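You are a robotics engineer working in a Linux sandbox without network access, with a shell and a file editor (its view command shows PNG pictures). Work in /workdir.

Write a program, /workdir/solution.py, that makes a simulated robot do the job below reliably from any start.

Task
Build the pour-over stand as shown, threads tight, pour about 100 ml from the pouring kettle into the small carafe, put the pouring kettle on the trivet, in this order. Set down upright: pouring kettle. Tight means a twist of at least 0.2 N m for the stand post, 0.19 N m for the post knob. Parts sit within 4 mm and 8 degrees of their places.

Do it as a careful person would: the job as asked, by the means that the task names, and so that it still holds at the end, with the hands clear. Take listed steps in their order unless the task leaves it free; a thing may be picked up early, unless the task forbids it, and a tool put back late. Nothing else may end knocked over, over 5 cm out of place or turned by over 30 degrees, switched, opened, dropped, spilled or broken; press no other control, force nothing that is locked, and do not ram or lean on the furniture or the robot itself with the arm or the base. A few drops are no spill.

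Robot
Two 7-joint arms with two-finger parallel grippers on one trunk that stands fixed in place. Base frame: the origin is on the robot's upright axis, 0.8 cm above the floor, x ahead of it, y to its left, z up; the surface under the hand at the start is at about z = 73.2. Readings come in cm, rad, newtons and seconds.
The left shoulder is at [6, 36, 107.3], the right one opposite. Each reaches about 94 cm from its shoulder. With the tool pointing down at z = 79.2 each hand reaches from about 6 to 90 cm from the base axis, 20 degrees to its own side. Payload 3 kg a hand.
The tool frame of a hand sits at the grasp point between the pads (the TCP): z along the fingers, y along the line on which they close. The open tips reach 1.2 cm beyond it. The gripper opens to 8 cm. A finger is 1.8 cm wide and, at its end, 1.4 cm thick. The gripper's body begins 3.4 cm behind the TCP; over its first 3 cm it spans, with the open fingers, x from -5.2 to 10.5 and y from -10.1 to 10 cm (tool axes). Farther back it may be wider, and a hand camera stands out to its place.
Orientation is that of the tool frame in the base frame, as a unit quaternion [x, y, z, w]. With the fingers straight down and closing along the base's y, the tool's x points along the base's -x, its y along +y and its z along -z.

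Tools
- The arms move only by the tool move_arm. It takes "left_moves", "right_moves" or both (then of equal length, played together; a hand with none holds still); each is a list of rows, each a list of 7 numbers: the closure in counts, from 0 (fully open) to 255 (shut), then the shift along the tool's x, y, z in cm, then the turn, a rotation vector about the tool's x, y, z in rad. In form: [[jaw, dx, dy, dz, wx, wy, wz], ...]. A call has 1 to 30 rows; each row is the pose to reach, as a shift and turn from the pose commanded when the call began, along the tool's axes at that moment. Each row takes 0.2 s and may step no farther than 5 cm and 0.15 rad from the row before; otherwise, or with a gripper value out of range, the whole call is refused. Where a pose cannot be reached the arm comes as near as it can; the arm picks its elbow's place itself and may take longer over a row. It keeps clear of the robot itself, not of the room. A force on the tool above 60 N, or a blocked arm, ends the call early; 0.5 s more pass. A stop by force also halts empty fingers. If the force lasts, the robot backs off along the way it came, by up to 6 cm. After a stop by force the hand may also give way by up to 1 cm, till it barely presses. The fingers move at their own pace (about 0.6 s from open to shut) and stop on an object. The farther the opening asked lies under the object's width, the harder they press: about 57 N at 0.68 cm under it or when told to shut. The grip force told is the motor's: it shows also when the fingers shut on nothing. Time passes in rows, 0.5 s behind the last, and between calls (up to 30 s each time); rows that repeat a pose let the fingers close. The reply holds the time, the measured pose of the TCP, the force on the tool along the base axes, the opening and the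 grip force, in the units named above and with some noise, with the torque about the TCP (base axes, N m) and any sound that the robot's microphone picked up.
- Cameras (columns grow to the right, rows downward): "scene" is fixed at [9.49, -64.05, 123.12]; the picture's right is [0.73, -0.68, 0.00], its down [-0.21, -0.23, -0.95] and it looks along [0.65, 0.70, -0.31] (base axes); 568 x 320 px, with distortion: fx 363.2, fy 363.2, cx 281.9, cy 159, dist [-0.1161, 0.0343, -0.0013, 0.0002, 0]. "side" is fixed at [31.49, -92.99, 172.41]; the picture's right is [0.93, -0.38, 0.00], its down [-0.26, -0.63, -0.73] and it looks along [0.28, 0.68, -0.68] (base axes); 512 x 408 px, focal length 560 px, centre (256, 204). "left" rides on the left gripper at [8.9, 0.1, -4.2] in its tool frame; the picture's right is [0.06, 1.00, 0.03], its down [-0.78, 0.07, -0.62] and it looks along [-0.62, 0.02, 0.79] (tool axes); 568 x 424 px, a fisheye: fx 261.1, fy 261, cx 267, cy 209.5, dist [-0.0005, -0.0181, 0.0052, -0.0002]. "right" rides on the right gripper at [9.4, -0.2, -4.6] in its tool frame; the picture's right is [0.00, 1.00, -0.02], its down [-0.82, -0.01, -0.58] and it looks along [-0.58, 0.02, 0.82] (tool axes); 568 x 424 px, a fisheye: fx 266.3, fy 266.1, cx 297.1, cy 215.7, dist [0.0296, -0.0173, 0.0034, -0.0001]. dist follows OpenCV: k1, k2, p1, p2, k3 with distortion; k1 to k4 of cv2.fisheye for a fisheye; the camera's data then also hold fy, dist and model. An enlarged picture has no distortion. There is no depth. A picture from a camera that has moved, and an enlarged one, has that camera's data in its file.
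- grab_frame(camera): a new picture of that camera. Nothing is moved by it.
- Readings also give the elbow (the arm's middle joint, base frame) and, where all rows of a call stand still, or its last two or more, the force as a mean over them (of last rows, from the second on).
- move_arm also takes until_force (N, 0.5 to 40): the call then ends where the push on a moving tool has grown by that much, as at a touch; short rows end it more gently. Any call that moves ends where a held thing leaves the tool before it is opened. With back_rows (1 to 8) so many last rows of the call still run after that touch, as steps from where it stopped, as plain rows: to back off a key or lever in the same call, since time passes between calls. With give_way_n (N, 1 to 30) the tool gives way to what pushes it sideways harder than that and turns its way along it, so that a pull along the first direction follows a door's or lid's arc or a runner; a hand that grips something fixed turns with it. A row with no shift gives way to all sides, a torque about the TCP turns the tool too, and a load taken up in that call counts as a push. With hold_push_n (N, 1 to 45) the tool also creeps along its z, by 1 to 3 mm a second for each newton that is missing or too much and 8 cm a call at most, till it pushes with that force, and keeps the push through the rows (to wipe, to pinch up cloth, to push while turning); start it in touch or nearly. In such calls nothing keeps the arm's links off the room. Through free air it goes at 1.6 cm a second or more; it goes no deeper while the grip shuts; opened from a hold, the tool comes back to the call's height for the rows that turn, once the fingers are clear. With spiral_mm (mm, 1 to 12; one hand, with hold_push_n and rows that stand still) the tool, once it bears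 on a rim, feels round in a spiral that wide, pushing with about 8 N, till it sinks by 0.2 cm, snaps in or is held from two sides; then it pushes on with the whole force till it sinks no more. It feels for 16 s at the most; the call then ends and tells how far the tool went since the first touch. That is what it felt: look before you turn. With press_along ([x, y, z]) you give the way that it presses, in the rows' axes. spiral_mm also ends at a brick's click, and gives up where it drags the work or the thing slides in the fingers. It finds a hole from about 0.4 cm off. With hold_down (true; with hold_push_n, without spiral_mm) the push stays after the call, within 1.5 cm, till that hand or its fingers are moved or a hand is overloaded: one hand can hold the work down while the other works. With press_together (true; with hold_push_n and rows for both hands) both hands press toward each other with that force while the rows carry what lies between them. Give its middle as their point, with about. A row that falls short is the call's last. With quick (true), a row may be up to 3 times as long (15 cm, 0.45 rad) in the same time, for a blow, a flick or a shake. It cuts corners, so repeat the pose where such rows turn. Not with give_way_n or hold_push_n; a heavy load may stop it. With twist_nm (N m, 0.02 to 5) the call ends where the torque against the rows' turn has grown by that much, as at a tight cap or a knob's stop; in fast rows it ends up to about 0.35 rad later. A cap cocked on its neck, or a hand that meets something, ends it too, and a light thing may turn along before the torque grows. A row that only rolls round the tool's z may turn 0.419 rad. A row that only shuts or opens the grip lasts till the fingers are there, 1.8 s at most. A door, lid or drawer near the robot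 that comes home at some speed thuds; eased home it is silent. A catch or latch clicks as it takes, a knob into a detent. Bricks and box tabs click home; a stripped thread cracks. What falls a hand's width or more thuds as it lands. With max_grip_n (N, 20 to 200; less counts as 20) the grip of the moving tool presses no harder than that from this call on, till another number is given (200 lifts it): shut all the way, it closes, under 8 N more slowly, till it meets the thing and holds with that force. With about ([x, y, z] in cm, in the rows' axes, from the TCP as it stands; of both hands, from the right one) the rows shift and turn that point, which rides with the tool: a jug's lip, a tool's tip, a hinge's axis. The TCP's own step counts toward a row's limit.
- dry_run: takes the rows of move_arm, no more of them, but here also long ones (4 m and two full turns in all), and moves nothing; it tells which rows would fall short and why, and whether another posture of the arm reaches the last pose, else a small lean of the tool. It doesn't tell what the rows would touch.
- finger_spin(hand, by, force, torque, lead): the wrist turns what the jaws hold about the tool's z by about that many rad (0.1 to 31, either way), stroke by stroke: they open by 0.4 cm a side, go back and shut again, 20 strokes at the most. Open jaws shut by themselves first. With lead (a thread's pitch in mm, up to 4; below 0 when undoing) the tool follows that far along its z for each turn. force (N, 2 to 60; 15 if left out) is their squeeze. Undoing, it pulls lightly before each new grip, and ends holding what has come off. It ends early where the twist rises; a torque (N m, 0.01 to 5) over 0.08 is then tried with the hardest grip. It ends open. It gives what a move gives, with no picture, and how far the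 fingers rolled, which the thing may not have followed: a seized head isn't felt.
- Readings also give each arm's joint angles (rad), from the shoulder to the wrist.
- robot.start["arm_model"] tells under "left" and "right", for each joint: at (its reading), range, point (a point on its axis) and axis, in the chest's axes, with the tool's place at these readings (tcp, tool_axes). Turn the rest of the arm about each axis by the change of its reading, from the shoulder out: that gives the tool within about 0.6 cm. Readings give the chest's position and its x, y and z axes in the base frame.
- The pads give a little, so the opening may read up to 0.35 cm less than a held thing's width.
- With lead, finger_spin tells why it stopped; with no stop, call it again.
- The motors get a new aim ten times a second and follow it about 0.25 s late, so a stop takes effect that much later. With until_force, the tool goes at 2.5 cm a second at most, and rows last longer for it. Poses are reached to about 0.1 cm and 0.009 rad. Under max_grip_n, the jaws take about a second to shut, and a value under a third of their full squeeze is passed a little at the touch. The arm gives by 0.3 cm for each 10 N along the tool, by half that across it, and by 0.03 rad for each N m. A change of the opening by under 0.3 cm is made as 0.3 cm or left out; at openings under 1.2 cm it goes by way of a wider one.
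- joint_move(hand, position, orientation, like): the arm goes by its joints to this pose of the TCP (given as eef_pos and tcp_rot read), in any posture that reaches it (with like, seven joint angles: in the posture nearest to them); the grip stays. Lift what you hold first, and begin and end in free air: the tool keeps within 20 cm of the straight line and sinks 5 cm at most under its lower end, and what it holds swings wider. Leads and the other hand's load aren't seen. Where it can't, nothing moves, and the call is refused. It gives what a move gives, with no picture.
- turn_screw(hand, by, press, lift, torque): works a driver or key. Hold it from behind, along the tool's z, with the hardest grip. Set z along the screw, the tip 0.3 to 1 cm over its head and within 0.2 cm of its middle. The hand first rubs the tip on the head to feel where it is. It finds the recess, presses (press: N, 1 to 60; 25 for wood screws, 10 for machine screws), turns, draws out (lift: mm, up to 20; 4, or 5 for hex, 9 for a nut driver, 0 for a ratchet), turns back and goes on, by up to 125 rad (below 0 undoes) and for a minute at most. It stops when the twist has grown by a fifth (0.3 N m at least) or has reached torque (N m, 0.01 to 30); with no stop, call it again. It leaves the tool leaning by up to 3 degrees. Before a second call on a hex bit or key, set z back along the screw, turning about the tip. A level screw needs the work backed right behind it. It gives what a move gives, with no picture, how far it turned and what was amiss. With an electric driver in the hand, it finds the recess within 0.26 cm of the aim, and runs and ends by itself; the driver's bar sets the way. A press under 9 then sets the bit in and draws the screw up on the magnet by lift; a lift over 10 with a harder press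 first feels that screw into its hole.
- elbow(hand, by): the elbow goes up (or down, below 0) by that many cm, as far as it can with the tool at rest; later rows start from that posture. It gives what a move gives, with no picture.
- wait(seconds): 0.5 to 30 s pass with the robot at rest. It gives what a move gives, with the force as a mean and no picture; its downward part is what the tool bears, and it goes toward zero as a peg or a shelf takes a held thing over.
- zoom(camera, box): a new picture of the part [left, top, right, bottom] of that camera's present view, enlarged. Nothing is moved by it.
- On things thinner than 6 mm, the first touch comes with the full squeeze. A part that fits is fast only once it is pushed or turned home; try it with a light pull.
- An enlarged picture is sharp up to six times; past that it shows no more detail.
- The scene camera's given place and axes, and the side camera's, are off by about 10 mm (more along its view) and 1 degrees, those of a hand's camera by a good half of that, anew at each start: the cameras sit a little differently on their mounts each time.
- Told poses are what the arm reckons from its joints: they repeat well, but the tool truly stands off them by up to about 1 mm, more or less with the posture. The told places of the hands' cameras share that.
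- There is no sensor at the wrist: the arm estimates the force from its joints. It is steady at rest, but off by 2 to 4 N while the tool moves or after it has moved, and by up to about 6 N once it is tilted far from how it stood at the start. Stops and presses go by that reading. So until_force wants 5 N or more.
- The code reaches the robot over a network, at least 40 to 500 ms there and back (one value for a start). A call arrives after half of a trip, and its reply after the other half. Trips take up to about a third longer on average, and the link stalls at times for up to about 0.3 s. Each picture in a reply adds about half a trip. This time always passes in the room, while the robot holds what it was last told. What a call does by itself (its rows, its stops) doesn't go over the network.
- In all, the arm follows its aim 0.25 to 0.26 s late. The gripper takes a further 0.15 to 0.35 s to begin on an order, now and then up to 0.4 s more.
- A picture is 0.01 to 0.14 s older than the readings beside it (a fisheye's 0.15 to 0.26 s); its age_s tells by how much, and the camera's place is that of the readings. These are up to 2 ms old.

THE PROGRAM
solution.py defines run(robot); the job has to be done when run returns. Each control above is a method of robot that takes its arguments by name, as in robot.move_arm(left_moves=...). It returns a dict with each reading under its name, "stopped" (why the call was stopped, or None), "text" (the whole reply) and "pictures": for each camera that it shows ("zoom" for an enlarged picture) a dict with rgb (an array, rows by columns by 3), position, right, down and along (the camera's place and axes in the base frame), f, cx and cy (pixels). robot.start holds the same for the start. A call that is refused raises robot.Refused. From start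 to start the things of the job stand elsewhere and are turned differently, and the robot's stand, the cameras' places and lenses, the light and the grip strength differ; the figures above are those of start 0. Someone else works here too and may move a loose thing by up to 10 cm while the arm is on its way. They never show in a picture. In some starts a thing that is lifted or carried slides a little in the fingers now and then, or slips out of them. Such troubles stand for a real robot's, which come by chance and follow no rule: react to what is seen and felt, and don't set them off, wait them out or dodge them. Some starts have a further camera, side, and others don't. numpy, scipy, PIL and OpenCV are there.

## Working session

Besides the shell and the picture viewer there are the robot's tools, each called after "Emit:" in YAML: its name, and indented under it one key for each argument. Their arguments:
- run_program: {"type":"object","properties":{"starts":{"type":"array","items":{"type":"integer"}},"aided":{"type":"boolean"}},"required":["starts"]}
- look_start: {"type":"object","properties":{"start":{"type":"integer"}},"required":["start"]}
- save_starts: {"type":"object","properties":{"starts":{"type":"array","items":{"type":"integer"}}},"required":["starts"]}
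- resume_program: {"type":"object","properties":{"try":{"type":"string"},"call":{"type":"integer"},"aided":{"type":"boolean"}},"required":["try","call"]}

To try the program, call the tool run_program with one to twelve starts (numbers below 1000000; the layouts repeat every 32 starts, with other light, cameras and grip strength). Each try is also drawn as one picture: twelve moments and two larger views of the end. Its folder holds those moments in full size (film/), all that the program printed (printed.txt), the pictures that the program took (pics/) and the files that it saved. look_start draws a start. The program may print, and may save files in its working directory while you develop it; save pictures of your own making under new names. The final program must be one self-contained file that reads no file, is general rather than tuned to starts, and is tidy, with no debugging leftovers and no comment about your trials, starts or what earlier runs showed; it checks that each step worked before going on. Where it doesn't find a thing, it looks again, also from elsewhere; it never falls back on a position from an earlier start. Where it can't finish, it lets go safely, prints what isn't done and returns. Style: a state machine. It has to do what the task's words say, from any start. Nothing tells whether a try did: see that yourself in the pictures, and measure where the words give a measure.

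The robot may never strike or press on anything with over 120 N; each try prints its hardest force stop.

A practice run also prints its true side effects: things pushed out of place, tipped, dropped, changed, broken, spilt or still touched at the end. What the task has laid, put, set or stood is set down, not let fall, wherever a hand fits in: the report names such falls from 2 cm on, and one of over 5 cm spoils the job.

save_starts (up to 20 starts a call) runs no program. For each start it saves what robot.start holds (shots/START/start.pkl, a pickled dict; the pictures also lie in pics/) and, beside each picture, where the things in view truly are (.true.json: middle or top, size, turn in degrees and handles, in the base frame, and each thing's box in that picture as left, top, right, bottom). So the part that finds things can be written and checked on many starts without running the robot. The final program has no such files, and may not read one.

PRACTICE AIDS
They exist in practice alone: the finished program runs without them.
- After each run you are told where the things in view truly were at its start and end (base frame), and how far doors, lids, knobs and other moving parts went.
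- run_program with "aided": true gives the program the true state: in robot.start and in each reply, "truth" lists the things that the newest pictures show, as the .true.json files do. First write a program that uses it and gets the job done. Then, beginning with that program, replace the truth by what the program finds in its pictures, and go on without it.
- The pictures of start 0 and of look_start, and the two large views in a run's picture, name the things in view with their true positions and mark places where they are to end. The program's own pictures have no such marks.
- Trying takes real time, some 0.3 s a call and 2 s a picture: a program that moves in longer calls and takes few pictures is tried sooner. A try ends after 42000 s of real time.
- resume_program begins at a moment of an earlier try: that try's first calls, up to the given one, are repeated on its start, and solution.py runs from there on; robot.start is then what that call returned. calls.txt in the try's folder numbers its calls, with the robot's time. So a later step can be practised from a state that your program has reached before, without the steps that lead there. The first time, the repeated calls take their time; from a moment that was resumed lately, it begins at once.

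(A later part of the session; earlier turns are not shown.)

Emit:
run_program:
  starts: [3,5,6,7,8,10,11,12,13,14,15]
  aided: true

```text
start 3: the program ran to its end; ended at 945 s after 534 calls; force stops 0; side effects: none; picture: runs/047_start3/film.png
truly, at the start (base frame, cm): cork pad middle [64.7, 41.9, 75.6], turned 124.0 degrees; small carafe middle [67.3, 27.8, 81.0], turned 48.0 degrees; brass arm middle [61.8, 12.7, 75.9], turned -87.0 degrees; cone dripper middle [74.9, 44.2, 78.4], turned -90.0 degrees; stand post middle [52.1, 42.1, 76.2], turned 61.0 degrees; post knob middle [54.9, 34.0, 75.8], turned -155.0 degrees; pouring kettle middle [79.1, -12.0, 80.0], turned 114.0 degrees; trivet top [63.7, -2.0, 75.6], turned -179.0 degrees
truly, at the end (base frame, cm): cork pad middle [74.7, 12.0, 77.0], turned 72.0 degrees; small carafe middle [74.9, 12.0, 83.5], turned 41.0 degrees; brass arm middle [74.1, 15.9, 92.4], turned -83.0 degrees; cone dripper middle [74.6, 12.0, 93.7], turned -173.0 degrees; stand post middle [73.4, 21.2, 85.6], turned -89.0 degrees; post knob middle [73.4, 21.2, 94.3], turned 156.0 degrees; pouring kettle middle [63.7, -2.6, 80.8], turned 90.0 degrees; trivet top [63.7, -2.0, 75.6], turned -179.0 degrees
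truly, parts that move: sample box inner wall turns from 90 (shut) to 0 (open) degrees: -0 at the start, -0 to -0 on the way, -0 at the end; sample box wall top turns from 90 (shut) to 0 (open) degrees: -0 at the start, -0 to -0 on the way, -0 at the end; sample box front wall turns from 90 (shut) to 0 (open) degrees: -0 at the start, -0 to -0 on the way, -0 at the end; sample box left front ear turns from 90 (shut) to 0 (open) degrees: -0 at the start, -0 to -0 on the way, -0 at the end; sample box right front ear turns from 90 (shut) to 0 (open) degrees: -0 at the start, -0 to -0 on the way, -0 at the end; sample box right side turns from 90 (shut) to 0 (open) degrees: -0 at the start, -0 to -0 on the way, -0 at the end; sample box right back ear turns from 90 (shut) to 0 (open) degrees: 0 at the start, 0 to 0 on the way, 0 at the end; sample box back wall turns from 90 (shut) to 0 (open) degrees: -0 at the start, -0 to -0 on the way, -0 at the end
poured 97 cpu 67

start 5: the program ran to its end; ended at 852 s after 507 calls; force stops 0; side effects: none; picture: runs/047_start5/film.png
truly, at the start (base frame, cm): cork pad middle [59.7, 18.9, 74.9], turned -106.0 degrees; small carafe middle [61.8, 36.4, 80.3], turned -125.0 degrees; brass arm middle [56.7, 7.5, 75.2], turned -70.0 degrees; cone dripper middle [70.3, 22.7, 77.8], turned 102.0 degrees; stand post middle [84.3, 22.6, 75.6], turned 54.0 degrees; post knob middle [59.0, 26.8, 75.1], turned 11.0 degrees; pouring kettle middle [65.4, -24.3, 79.3], turned 9.0 degrees; trivet top [60.0, -9.5, 74.9], turned 167.0 degrees
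truly, at the end (base frame, cm): cork pad middle [72.2, 1.9, 76.3], turned -134.0 degrees; small carafe middle [72.3, 1.9, 82.8], turned -173.0 degrees; brass arm middle [71.5, 5.8, 91.7], turned -76.0 degrees; cone dripper middle [72.4, 2.1, 93.1], turned 117.0 degrees; stand post middle [70.2, 11.0, 84.9], turned -152.0 degrees; post knob middle [70.2, 11.0, 93.6], turned 13.0 degrees; pouring kettle middle [59.9, -9.1, 80.1], turned -46.0 degrees; trivet top [60.0, -9.5, 74.9], turned 167.0 degrees
truly, parts that move: sample box inner wall turns from 90 (shut) to 0 (open) degrees: -0 at the start, -0 to -0 on the way, -0 at the end; sample box wall top turns from 90 (shut) to 0 (open) degrees: -0 at the start, -0 to -0 on the way, -0 at the end; sample box front wall turns from 90 (shut) to 0 (open) degrees: -0 at the start, -0 to -0 on the way, -0 at the end; sample box left front ear turns from 90 (shut) to 0 (open) degrees: -0 at the start, -0 to -0 on the way, -0 at the end; sample box right front ear turns from 90 (shut) to 0 (open) degrees: -0 at the start, -0 to -0 on the way, -0 at the end; sample box left side turns from 90 (shut) to 0 (open) degrees: -0 at the start, -0 to -0 on the way, -0 at the end; sample box right side turns from 90 (shut) to 0 (open) degrees: -0 at the start, -0 to -0 on the way, -0 at the end; sample box back wall turns from 90 (shut) to 0 (open) degrees: -0 at the start, -0 to -0 on the way, -0 at the end
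poured 98 cpu 64

start 6: the program ran to its end; ended at 981 s after 501 calls; force stops 0; side effects: none; picture: runs/047_start6/film.png
truly, at the start (base frame, cm): cork pad middle [63.3, 16.2, 74.2], turned 178.0 degrees; small carafe middle [84.6, 28.1, 79.6], turned 121.0 degrees; brass arm middle [63.9, 2.7, 74.5], turned -95.0 degrees; cone dripper middle [85.0, 15.5, 77.0], turned -131.0 degrees; stand post middle [73.3, 28.0, 74.9], turned 27.0 degrees; post knob middle [70.3, 12.2, 74.4], turned 2.0 degrees; pouring kettle middle [76.1, -29.2, 78.6], turned -6.0 degrees; trivet top [63.6, -15.4, 74.2], turned -170.0 degrees
truly, at the end (base frame, cm): cork pad middle [76.4, -2.7, 75.6], turned 174.0 degrees; small carafe middle [76.4, -2.7, 82.1], turned 40.0 degrees; brass arm middle [77.1, 1.1, 91.0], turned -93.0 degrees; cone dripper middle [76.9, -2.8, 92.3], turned -105.0 degrees; stand post middle [77.4, 6.5, 84.2], turned -153.0 degrees; post knob middle [77.4, 6.5, 92.9], turned 9.0 degrees; pouring kettle middle [63.3, -15.0, 79.4], turned -46.0 degrees; trivet top [63.6, -15.4, 74.2], turned -170.0 degrees
truly, parts that move: sample box inner wall turns from 90 (shut) to 0 (open) degrees: -0 at the start, -0 to -0 on the way, -0 at the end; sample box wall top turns from 90 (shut) to 0 (open) degrees: -0 at the start, -0 to -0 on the way, -0 at the end; sample box front wall turns from 90 (shut) to 0 (open) degrees: -0 at the start, -0 to -0 on the way, -0 at the end; sample box left front ear turns from 90 (shut) to 0 (open) degrees: -0 at the start, -0 to -0 on the way, -0 at the end; sample box right front ear turns from 90 (shut) to 0 (open) degrees: -0 at the start, -0 to -0 on the way, -0 at the end; sample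 box left side turns from 90 (shut) to 0 (open) degrees: -0 at the start, -0 to -0 on the way, -0 at the end
poured 101 cpu 52

start 7: the program ran to its end; ended at 669 s after 387 calls; force stops 0; side effects: none; picture: runs/047_start7/film.png
truly, at the start (base frame, cm): cork pad middle [52.7, 18.4, 75.3], turned -60.0 degrees; small carafe middle [59.6, 27.1, 80.8], turned 109.0 degrees; brass arm middle [57.6, 5.7, 75.6], turned -65.0 degrees; cone dripper middle [72.7, 29.4, 78.2], turned -89.0 degrees; stand post middle [69.3, 36.7, 75.9], turned -129.0 degrees; post knob middle [67.1, 18.3, 75.6], turned 158.0 degrees; pouring kettle middle [69.1, -24.8, 79.8], turned 7.0 degrees; trivet top [63.6, -10.5, 75.4], turned -167.0 degrees; trivet middle [63.6, -10.5, 75.0], turned -77.0 degrees
truly, at the end (base frame, cm): cork pad middle [73.3, 2.9, 76.7], turned -101.0 degrees; small carafe middle [73.4, 2.9, 83.3], turned 78.0 degrees; brass arm middle [62.5, -2.6, 75.6], turned -39.0 degrees; cone dripper middle [57.1, 23.8, 78.2], turned 32.0 degrees; stand post middle [68.5, 10.9, 85.4], turned -152.0 degrees; post knob middle [67.1, 18.3, 75.6], turned 158.0 degrees; pouring kettle middle [69.1, -24.8, 79.8], turned 7.0 degrees; trivet top [64.4, -12.9, 75.4], turned -175.0 degrees; lid middle [87.2, 66.3, 101.6], turned -62.0 degrees; steel milk jug middle [65.1, 86.4, 97.1], turned -69.0 degrees; orange marmalade jar middle [87.2, 66.3, 96.8], turned -62.0 degrees
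truly, parts that move: sample box inner wall turns from 90 (shut) to 0 (open) degrees: -0 at the start, -0 to -0 on the way, -0 at the end; sample box wall top turns from 90 (shut) to 0 (open) degrees: -0 at the start, -0 to -0 on the way, -0 at the end; sample box front wall turns from 90 (shut) to 0 (open) degrees: -0 at the start, -0 to -0 on the way, -0 at the end; sample box left front ear turns from 90 (shut) to 0 (open) degrees: -0 at the start, -0 to -0 on the way, -0 at the end; sample box right front ear turns from 90 (shut) to 0 (open) degrees: -0 at the start, -0 to -0 on the way, -0 at the end; sample box right side turns from 90 (shut) to 0 (open) degrees: -0 at the start, -0 to -0 on the way, -0 at the end
Trouble in SEARCH: not found: post
Trouble in PICK: the fingers missed the brass arm
Trouble in SEARCH: not found: brass arm
Trouble in SEARCH: not found: brass arm
Trouble in SEARCH: not found: brass arm
Trouble in SEARCH: not found: brass arm
poured 0 cpu 94

start 8: the program ran to its end; ended at 955 s after 506 calls; force stops 0; side effects: none; picture: runs/047_start8/film.png
truly, at the start (base frame, cm): cork pad middle [63.4, -7.0, 74.0], turned -89.0 degrees; small carafe middle [67.0, 5.3, 79.5], turned -16.0 degrees; brass arm middle [58.6, -17.2, 74.3], turned -96.0 degrees; cone dripper middle [85.3, -9.8, 76.9], turned -164.0 degrees; stand post middle [72.0, -9.6, 74.7], turned 28.0 degrees; post knob middle [61.5, 1.0, 74.3], turned -115.0 degrees; pouring kettle middle [58.5, -51.6, 78.4], turned 9.0 degrees; trivet top [56.0, -34.2, 74.0], turned 147.0 degrees
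truly, at the end (base frame, cm): cork pad middle [71.1, -26.4, 75.4], turned -106.0 degrees; small carafe middle [70.9, -26.5, 82.0], turned -38.0 degrees; brass arm middle [74.2, -24.2, 90.8], turned -140.0 degrees; cone dripper middle [71.2, -26.7, 92.2], turned -80.0 degrees; stand post middle [78.3, -20.7, 84.1], turned 98.0 degrees; post knob middle [78.3, -20.7, 92.8], turned -174.0 degrees; pouring kettle middle [56.2, -34.8, 79.2], turned 104.0 degrees; trivet top [56.0, -34.2, 74.0], turned 147.0 degrees
truly, parts that move: sample box inner wall turns from 90 (shut) to 0 (open) degrees: -0 at the start, -0 to -0 on the way, -0 at the end; sample box wall top turns from 90 (shut) to 0 (open) degrees: -0 at the start, -0 to -0 on the way, -0 at the end; sample box left front ear turns from 90 (shut) to 0 (open) degrees: -0 at the start, -0 to -0 on the way, -0 at the end; sample box front wall turns from 90 (shut) to 0 (open) degrees: -0 at the start, -0 to -0 on the way, -0 at the end; sample box right front ear turns from 90 (shut) to 0 (open) degrees: -0 at the start, -0 to -0 on the way, -0 at the end
Trouble in PICK: the dripper has been moved
poured 99 cpu 59

start 10: the program ran to its end; ended at 1039 s after 548 calls; force stops 0; side effects: none; picture: runs/047_start10/film.png
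truly, at the start (base frame, cm): cork pad middle [54.7, 26.9, 74.7], turned -76.0 degrees; small carafe middle [76.6, 37.3, 80.2], turned -38.0 degrees; brass arm middle [58.3, 14.7, 75.0], turned -75.0 degrees; cone dripper middle [71.3, 48.0, 77.6], turned -47.0 degrees; stand post middle [51.6, 42.5, 75.4], turned 131.0 degrees; post knob middle [69.7, 35.9, 75.0], turned -145.0 degrees; pouring kettle middle [72.8, -8.3, 79.1], turned -158.0 degrees; trivet top [64.6, 0.1, 74.8], turned -168.0 degrees; trivet middle [64.6, 0.1, 74.4], turned -78.0 degrees
truly, at the end (base frame, cm): cork pad middle [73.6, 14.9, 76.1], turned -135.0 degrees; small carafe middle [73.6, 14.9, 82.7], turned -67.0 degrees; brass arm middle [72.5, 18.6, 91.5], turned -75.0 degrees; cone dripper middle [73.5, 14.9, 92.9], turned -121.0 degrees; stand post middle [71.1, 23.8, 84.8], turned -120.0 degrees; post knob middle [71.1, 23.8, 93.5], turned 131.0 degrees; pouring kettle middle [65.0, 0.4, 79.9], turned -135.0 degrees; trivet top [64.6, 0.1, 74.8], turned -168.0 degrees
truly, parts that move: sample box inner wall turns from 90 (shut) to 0 (open) degrees: -0 at the start, -0 to -0 on the way, -0 at the end; sample box wall top turns from 90 (shut) to 0 (open) degrees: -0 at the start, -0 to -0 on the way, -0 at the end; sample box front wall turns from 90 (shut) to 0 (open) degrees: -0 at the start, -0 to -0 on the way, -0 at the end; sample box left front ear turns from 90 (shut) to 0 (open) degrees: -0 at the start, -0 to -0 on the way, -0 at the end; sample box right front ear turns from 90 (shut) to 0 (open) degrees: -0 at the start, -0 to -0 on the way, -0 at the end; sample box right side turns from 90 (shut) to 0 (open) degrees: -0 at the start, -0 to -0 on the way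, -0 at the end
Trouble in PICK: the fingers missed the knob
poured 99 cpu 65

start 11: the program ran to its end; ended at 1019 s after 547 calls; force stops 0; side effects: none; picture: runs/047_start11/film.png
truly, at the start (base frame, cm): cork pad middle [61.7, 36.0, 74.9], turned -94.0 degrees; small carafe middle [70.4, 48.7, 80.4], turned 112.0 degrees; brass arm middle [53.3, 37.4, 75.2], turned 113.0 degrees; cone dripper middle [72.5, 34.4, 77.8], turned -75.0 degrees; stand post middle [58.9, 48.2, 75.4], turned -33.0 degrees; post knob middle [82.3, 21.4, 75.1], turned -123.0 degrees; pouring kettle middle [71.3, -10.7, 79.3], turned -168.0 degrees; trivet top [62.1, 1.5, 74.9], turned 171.0 degrees; trivet middle [62.1, 1.5, 74.6], turned -99.0 degrees
truly, at the end (base frame, cm): cork pad middle [71.7, 15.1, 76.3], turned -73.0 degrees; small carafe middle [71.6, 15.0, 82.8], turned 63.0 degrees; brass arm middle [71.4, 19.0, 91.7], turned -80.0 degrees; cone dripper middle [72.1, 15.1, 93.1], turned -53.0 degrees; stand post middle [70.5, 24.3, 85.0], turned 73.0 degrees; post knob middle [70.5, 24.3, 93.7], turned -94.0 degrees; pouring kettle middle [62.1, 2.1, 80.1], turned -120.0 degrees; trivet top [62.1, 1.5, 74.9], turned 171.0 degrees
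truly, parts that move: sample box inner wall turns from 90 (shut) to 0 (open) degrees: -0 at the start, -0 to -0 on the way, -0 at the end; sample box wall top turns from 90 (shut) to 0 (open) degrees: -0 at the start, -0 to -0 on the way, -0 at the end; sample box front wall turns from 90 (shut) to 0 (open) degrees: -0 at the start, -0 to -0 on the way, -0 at the end; sample box left front ear turns from 90 (shut) to 0 (open) degrees: -0 at the start, -0 to -0 on the way, -0 at the end; sample box right front ear turns from 90 (shut) to 0 (open) degrees: -0 at the start, -0 to -0 on the way, -0 at the end; sample box right side turns from 90 (shut) to 0 (open) degrees: -0 at the start, -0 to -0 on the way, -0 at the end
Trouble in PICK: the brass arm has been moved
poured 99 cpu 66

start 12: the program ran to its end; ended at 754 s after 374 calls; force stops 2, the hardest at 169 N; side effects: none; picture: runs/047_start12/film.png
truly, at the start (base frame, cm): cork pad middle [81.0, 20.3, 74.9], turned -89.0 degrees; small carafe middle [62.2, 14.9, 80.3], turned -69.0 degrees; brass arm middle [58.1, -6.2, 75.2], turned -99.0 degrees; cone dripper middle [73.9, 12.5, 77.7], turned -115.0 degrees; stand post middle [57.1, 26.0, 75.3], turned 89.0 degrees; post knob middle [82.6, 11.6, 75.1], turned 105.0 degrees; pouring kettle middle [75.4, -34.0, 79.3], turned 176.0 degrees; trivet top [58.0, -22.3, 74.9], turned -174.0 degrees; trivet middle [58.0, -22.3, 74.6], turned -84.0 degrees
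truly, at the end (base frame, cm): cork pad middle [71.6, -8.7, 76.3], turned -20.0 degrees; small carafe middle [71.6, -8.7, 82.8], turned -84.0 degrees; brass arm middle [71.7, -4.9, 91.4], turned -93.0 degrees; cone dripper middle [54.7, -35.3, 77.7], turned -175.0 degrees; stand post middle [72.0, 0.5, 84.9], turned -178.0 degrees; post knob middle [90.7, 14.0, 75.5], turned 63.0 degrees; pouring kettle middle [75.4, -34.0, 79.3], turned 176.0 degrees; trivet top [58.0, -22.3, 74.9], turned -174.0 degrees; stand base middle [71.7, -5.5, 75.7], turned -93.0 degrees; pour-over stand leaflet middle [102.1, -9.8, 87.4], turned -87.0 degrees; orange marmalade jar middle [106.5, 43.3, 96.3], turned -110.0 degrees; lid middle [106.5, 43.3, 101.1], turned -110.0 degrees
truly, parts that move: sample box inner wall turns from 90 (shut) to 0 (open) degrees: -0 at the start, -0 to -0 on the way, -0 at the end; sample box wall top turns from 90 (shut) to 0 (open) degrees: -0 at the start, -0 to -0 on the way, -0 at the end; sample box front wall turns from 90 (shut) to 0 (open) degrees: -0 at the start, -0 to -0 on the way, -0 at the end; sample box left front ear turns from 90 (shut) to 0 (open) degrees: -0 at the start, -0 to -0 on the way, -0 at the end; sample box right front ear turns from 90 (shut) to 0 (open) degrees: -0 at the start, -0 to -0 on the way, -0 at the end; sample box right side turns from 90 (shut) to 0 (open) degrees: -0 at the start, -0 to -0 on the way, -0 at the end
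Trouble in CARRY: the left hand did not arrive: stopped (left hand): the held thing left the tool; the commanded pose is now the measured one
Trouble in SCREW: the fingers missed the knob
Trouble in PICK: the left hand did not arrive: stopped (left hand): the force on the tool passed its limit at 80 N (the readings are from after the stop); the commanded pose is now the measured one
Trouble in PICK: the left hand did not arrive: stopped (left hand): the force on the tool passed its limit at 169 N (the readings are from after the stop); the commanded pose is now the measured one
Trouble in PICK: the left hand did not arrive: stopped (left hand): the arm was blocked (hand on something outside); the commanded pose is now the measured one
Trouble in PICK: the hand met something on its way to the knob
poured 0 cpu 60

start 13: the program ran to its end; ended at 426 s after 260 calls; force stops 0; side effects: none; picture: runs/047_start13/film.png
truly, at the start (base frame, cm): cork pad middle [78.7, 22.2, 75.4], turned -175.0 degrees; small carafe middle [72.4, 31.1, 80.8], turned -115.0 degrees; brass arm middle [62.3, 2.3, 75.7], turned -68.0 degrees; cone dripper middle [88.9, 13.0, 78.2], turned -4.0 degrees; stand post middle [67.9, 23.9, 76.1], turned 113.0 degrees; post knob middle [92.4, 31.0, 75.6], turned 142.0 degrees; pouring kettle middle [83.1, -28.5, 79.8], turned -12.0 degrees; trivet top [65.1, -14.7, 75.4], turned 172.0 degrees; trivet middle [65.1, -14.7, 75.1], turned -98.0 degrees
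truly, at the end (base frame, cm): cork pad middle [76.2, -0.3, 76.8], turned 26.0 degrees; small carafe middle [76.2, -0.2, 83.3], turned 155.0 degrees; brass arm middle [76.3, 3.5, 91.9], turned -90.0 degrees; cone dripper middle [88.9, 13.0, 78.2], turned -4.0 degrees; stand post middle [76.2, 9.0, 85.4], turned -87.0 degrees; post knob middle [97.6, 26.9, 75.6], turned 142.0 degrees; pouring kettle middle [83.1, -28.5, 79.8], turned -12.0 degrees; trivet top [65.1, -14.7, 75.4], turned 172.0 degrees; lid middle [99.4, 53.7, 101.6], turned -97.0 degrees; orange marmalade jar middle [99.4, 53.7, 96.8], turned -97.0 degrees; stand base middle [76.2, 2.9, 76.2], turned -90.0 degrees
truly, parts that move: sample box inner wall turns from 90 (shut) to 0 (open) degrees: -0 at the start, -0 to -0 on the way, -0 at the end; sample box wall top turns from 90 (shut) to 0 (open) degrees: -0 at the start, -0 to -0 on the way, -0 at the end; sample box front wall turns from 90 (shut) to 0 (open) degrees: -0 at the start, -0 to -0 on the way, -0 at the end; sample box right front ear turns from 90 (shut) to 0 (open) degrees: -0 at the start, -0 to -0 on the way, -0 at the end
Trouble in PICK: the knob has been moved
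Trouble in PLAN: no way was found to take the knob
Trouble in PLAN: no way was found to take the knob
Trouble in PLAN: no way was found to take the knob
Trouble in PLAN: no way was found to take the knob
Trouble in PLAN: no way was found to take the knob
poured 0 cpu 42

start 14: the program ran to its end; ended at 1336 s after 684 calls; force stops 0; side effects: po kettle tipped; spilled 191 ml or g; po kettle was dropped, not set down; something was spilt; picture: runs/047_start14/film.png
truly, at the start (base frame, cm): cork pad middle [60.8, 10.4, 74.3], turned -88.0 degrees; small carafe middle [80.1, 25.2, 79.8], turned -1.0 degrees; brass arm middle [63.2, -2.1, 74.6], turned -110.0 degrees; cone dripper middle [82.3, 13.4, 77.2], turned -85.0 degrees; stand post middle [67.1, 27.4, 74.7], turned 139.0 degrees; post knob middle [59.9, 17.7, 74.6], turned -142.0 degrees; pouring kettle middle [77.4, -33.1, 78.7], turned -95.0 degrees; trivet top [63.0, -20.4, 74.4], turned 174.0 degrees; trivet middle [63.0, -20.4, 74.0], turned -96.0 degrees
truly, at the end (base frame, cm): cork pad middle [75.1, -5.3, 75.7], turned -85.0 degrees; small carafe middle [75.2, -5.3, 82.3], turned -60.0 degrees; brass arm middle [75.7, -1.5, 91.1], turned -98.0 degrees; cone dripper middle [75.1, -5.4, 92.5], turned -79.0 degrees; stand post middle [76.5, 3.8, 84.4], turned 53.0 degrees; post knob middle [76.5, 3.8, 93.1], turned 158.0 degrees; pouring kettle middle [76.6, -24.0, 77.5], turned 18.0 degrees; trivet top [63.0, -20.4, 74.4], turned 174.0 degrees; sample box inner wall middle [71.5, -43.2, 73.8], turned to -0.0 degrees (shut 90.0, open 0.0); sample box wall top middle [71.4, -46.2, 73.8], turned to -0.0 degrees (shut 90.0, open 0.0); sample box left front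 ear middle [82.0, -49.8, 73.8], turned to -0.0 degrees (shut 90.0, open 0.0); sample box front wall middle [71.2, -49.2, 73.8], turned to -0.0 degrees (shut 90.0, open 0.0); sample tin middle [94.3, -47.1, 74.7], turned -102.0 degrees; sample box right front ear middle [60.4, -48.7, 73.8], turned to -0.0 degrees (shut 90.0, open 0.0); sample box left side middle [81.5, -60.0, 73.8], turned to -0.0 degrees (shut 90.0, open 0.0); sample box middle [70.7, -59.5, 73.8], turned 177.0 degrees
truly, parts that move: sample box inner wall turns from 90 (shut) to 0 (open) degrees: -0 at the start, -0 to -0 on the way, -0 at the end; sample box wall top turns from 90 (shut) to 0 (open) degrees: -0 at the start, -0 to -0 on the way, -0 at the end; sample box front wall turns from 90 (shut) to 0 (open) degrees: -0 at the start, -0 to -0 on the way, -0 at the end; sample box left front ear turns from 90 (shut) to 0 (open) degrees: -0 at the start, -0 to -0 on the way, -0 at the end; sample box right front ear turns from 90 (shut) to 0 (open) degrees: -0 at the start, -0 to -0 on the way, -0 at the end; sample box right side turns from 90 (shut) to 0 (open) degrees: -0 at the start, -0 to -0 on the way, -0 at the end; sample box left side turns from 90 (shut) to 0 (open) degrees: -0 at the start, -0 to -0 on the way, -0 at the end
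Trouble in CHECK: the cork pad is not in its place
Trouble in POUR: the right hand did not arrive: stopped in row 5 (right hand): the held thing left the tool; the commanded pose is now the measured one
Trouble in SEARCH: not found: kettle
Trouble in SEARCH: not found: kettle
Trouble in SEARCH: not found: kettle
Trouble in SEARCH: not found: kettle
poured 0 cpu 93

start 15: the program ran to its end; ended at 667 s after 346 calls; force stops 0; side effects: none; picture: runs/047_start15/film.png
truly, at the start (base frame, cm): cork pad middle [67.7, 17.8, 74.2], turned -78.0 degrees; small carafe middle [92.3, 29.6, 79.6], turned -141.0 degrees; brass arm middle [63.4, 5.8, 74.5], turned -115.0 degrees; cone dripper middle [85.6, 20.4, 77.0], turned 85.0 degrees; stand post middle [74.7, 27.4, 74.9], turned -96.0 degrees; post knob middle [69.6, 28.4, 74.4], turned -89.0 degrees; pouring kettle middle [74.3, -24.7, 78.6], turned -166.0 degrees; trivet top [62.4, -11.6, 74.2], turned 166.0 degrees
truly, at the end (base frame, cm): cork pad middle [75.2, 0.2, 75.6], turned 27.0 degrees; small carafe middle [75.4, 0.4, 82.1], turned 161.0 degrees; brass arm middle [74.8, 4.3, 91.6], turned -109.0 degrees; cone dripper middle [85.6, 20.4, 77.0], turned 85.0 degrees; stand post middle [76.7, 9.4, 84.2], turned -84.0 degrees; post knob middle [69.6, 28.4, 74.4], turned -89.0 degrees; pouring kettle middle [74.3, -24.7, 78.6], turned -166.0 degrees; trivet top [62.4, -11.6, 74.2], turned 166.0 degrees; lid middle [105.5, 51.0, 100.4], turned -151.0 degrees; orange marmalade jar middle [105.5, 51.0, 95.6], turned -151.0 degrees; stand base middle [75.7, 3.4, 75.0], turned -100.0 degrees
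truly, parts that move: sample box inner wall turns from 90 (shut) to 0 (open) degrees: -0 at the start, -0 to -0 on the way, -0 at the end; sample box wall top turns from 90 (shut) to 0 (open) degrees: -0 at the start, -0 to -0 on the way, -0 at the end; sample box front wall turns from 90 (shut) to 0 (open) degrees: -0 at the start, -0 to -0 on the way, -0 at the end; sample box left front ear turns from 90 (shut) to 0 (open) degrees: -0 at the start, -0 to -0 on the way, -0 at the end
Trouble in CHECK: the brass arm is not in its place
Trouble in SEARCH: not found: brass arm
Trouble in SEARCH: not found: brass arm
Trouble in SEARCH: not found: brass arm
Trouble in SEARCH: not found: brass arm
Trouble in SEARCH: not found: brass arm
poured 0 cpu 71
```

```bash
cd /workdir && ls && wc -l src/*.py
```

```text
data
pics
runs
shots
solution.py
src
start0
tmp
tools
   109 src/a_geometry.py
   136 src/b_shapes.py
   109 src/c_things.py
   337 src/d_vision.py
   196 src/e_kinematics.py
   190 src/f_scene.py
   353 src/g_planner.py
   476 src/h_job.py
    69 src/x_explore.py
    25 src/x_head.py
    69 src/z_dev.py
  2069 total
```

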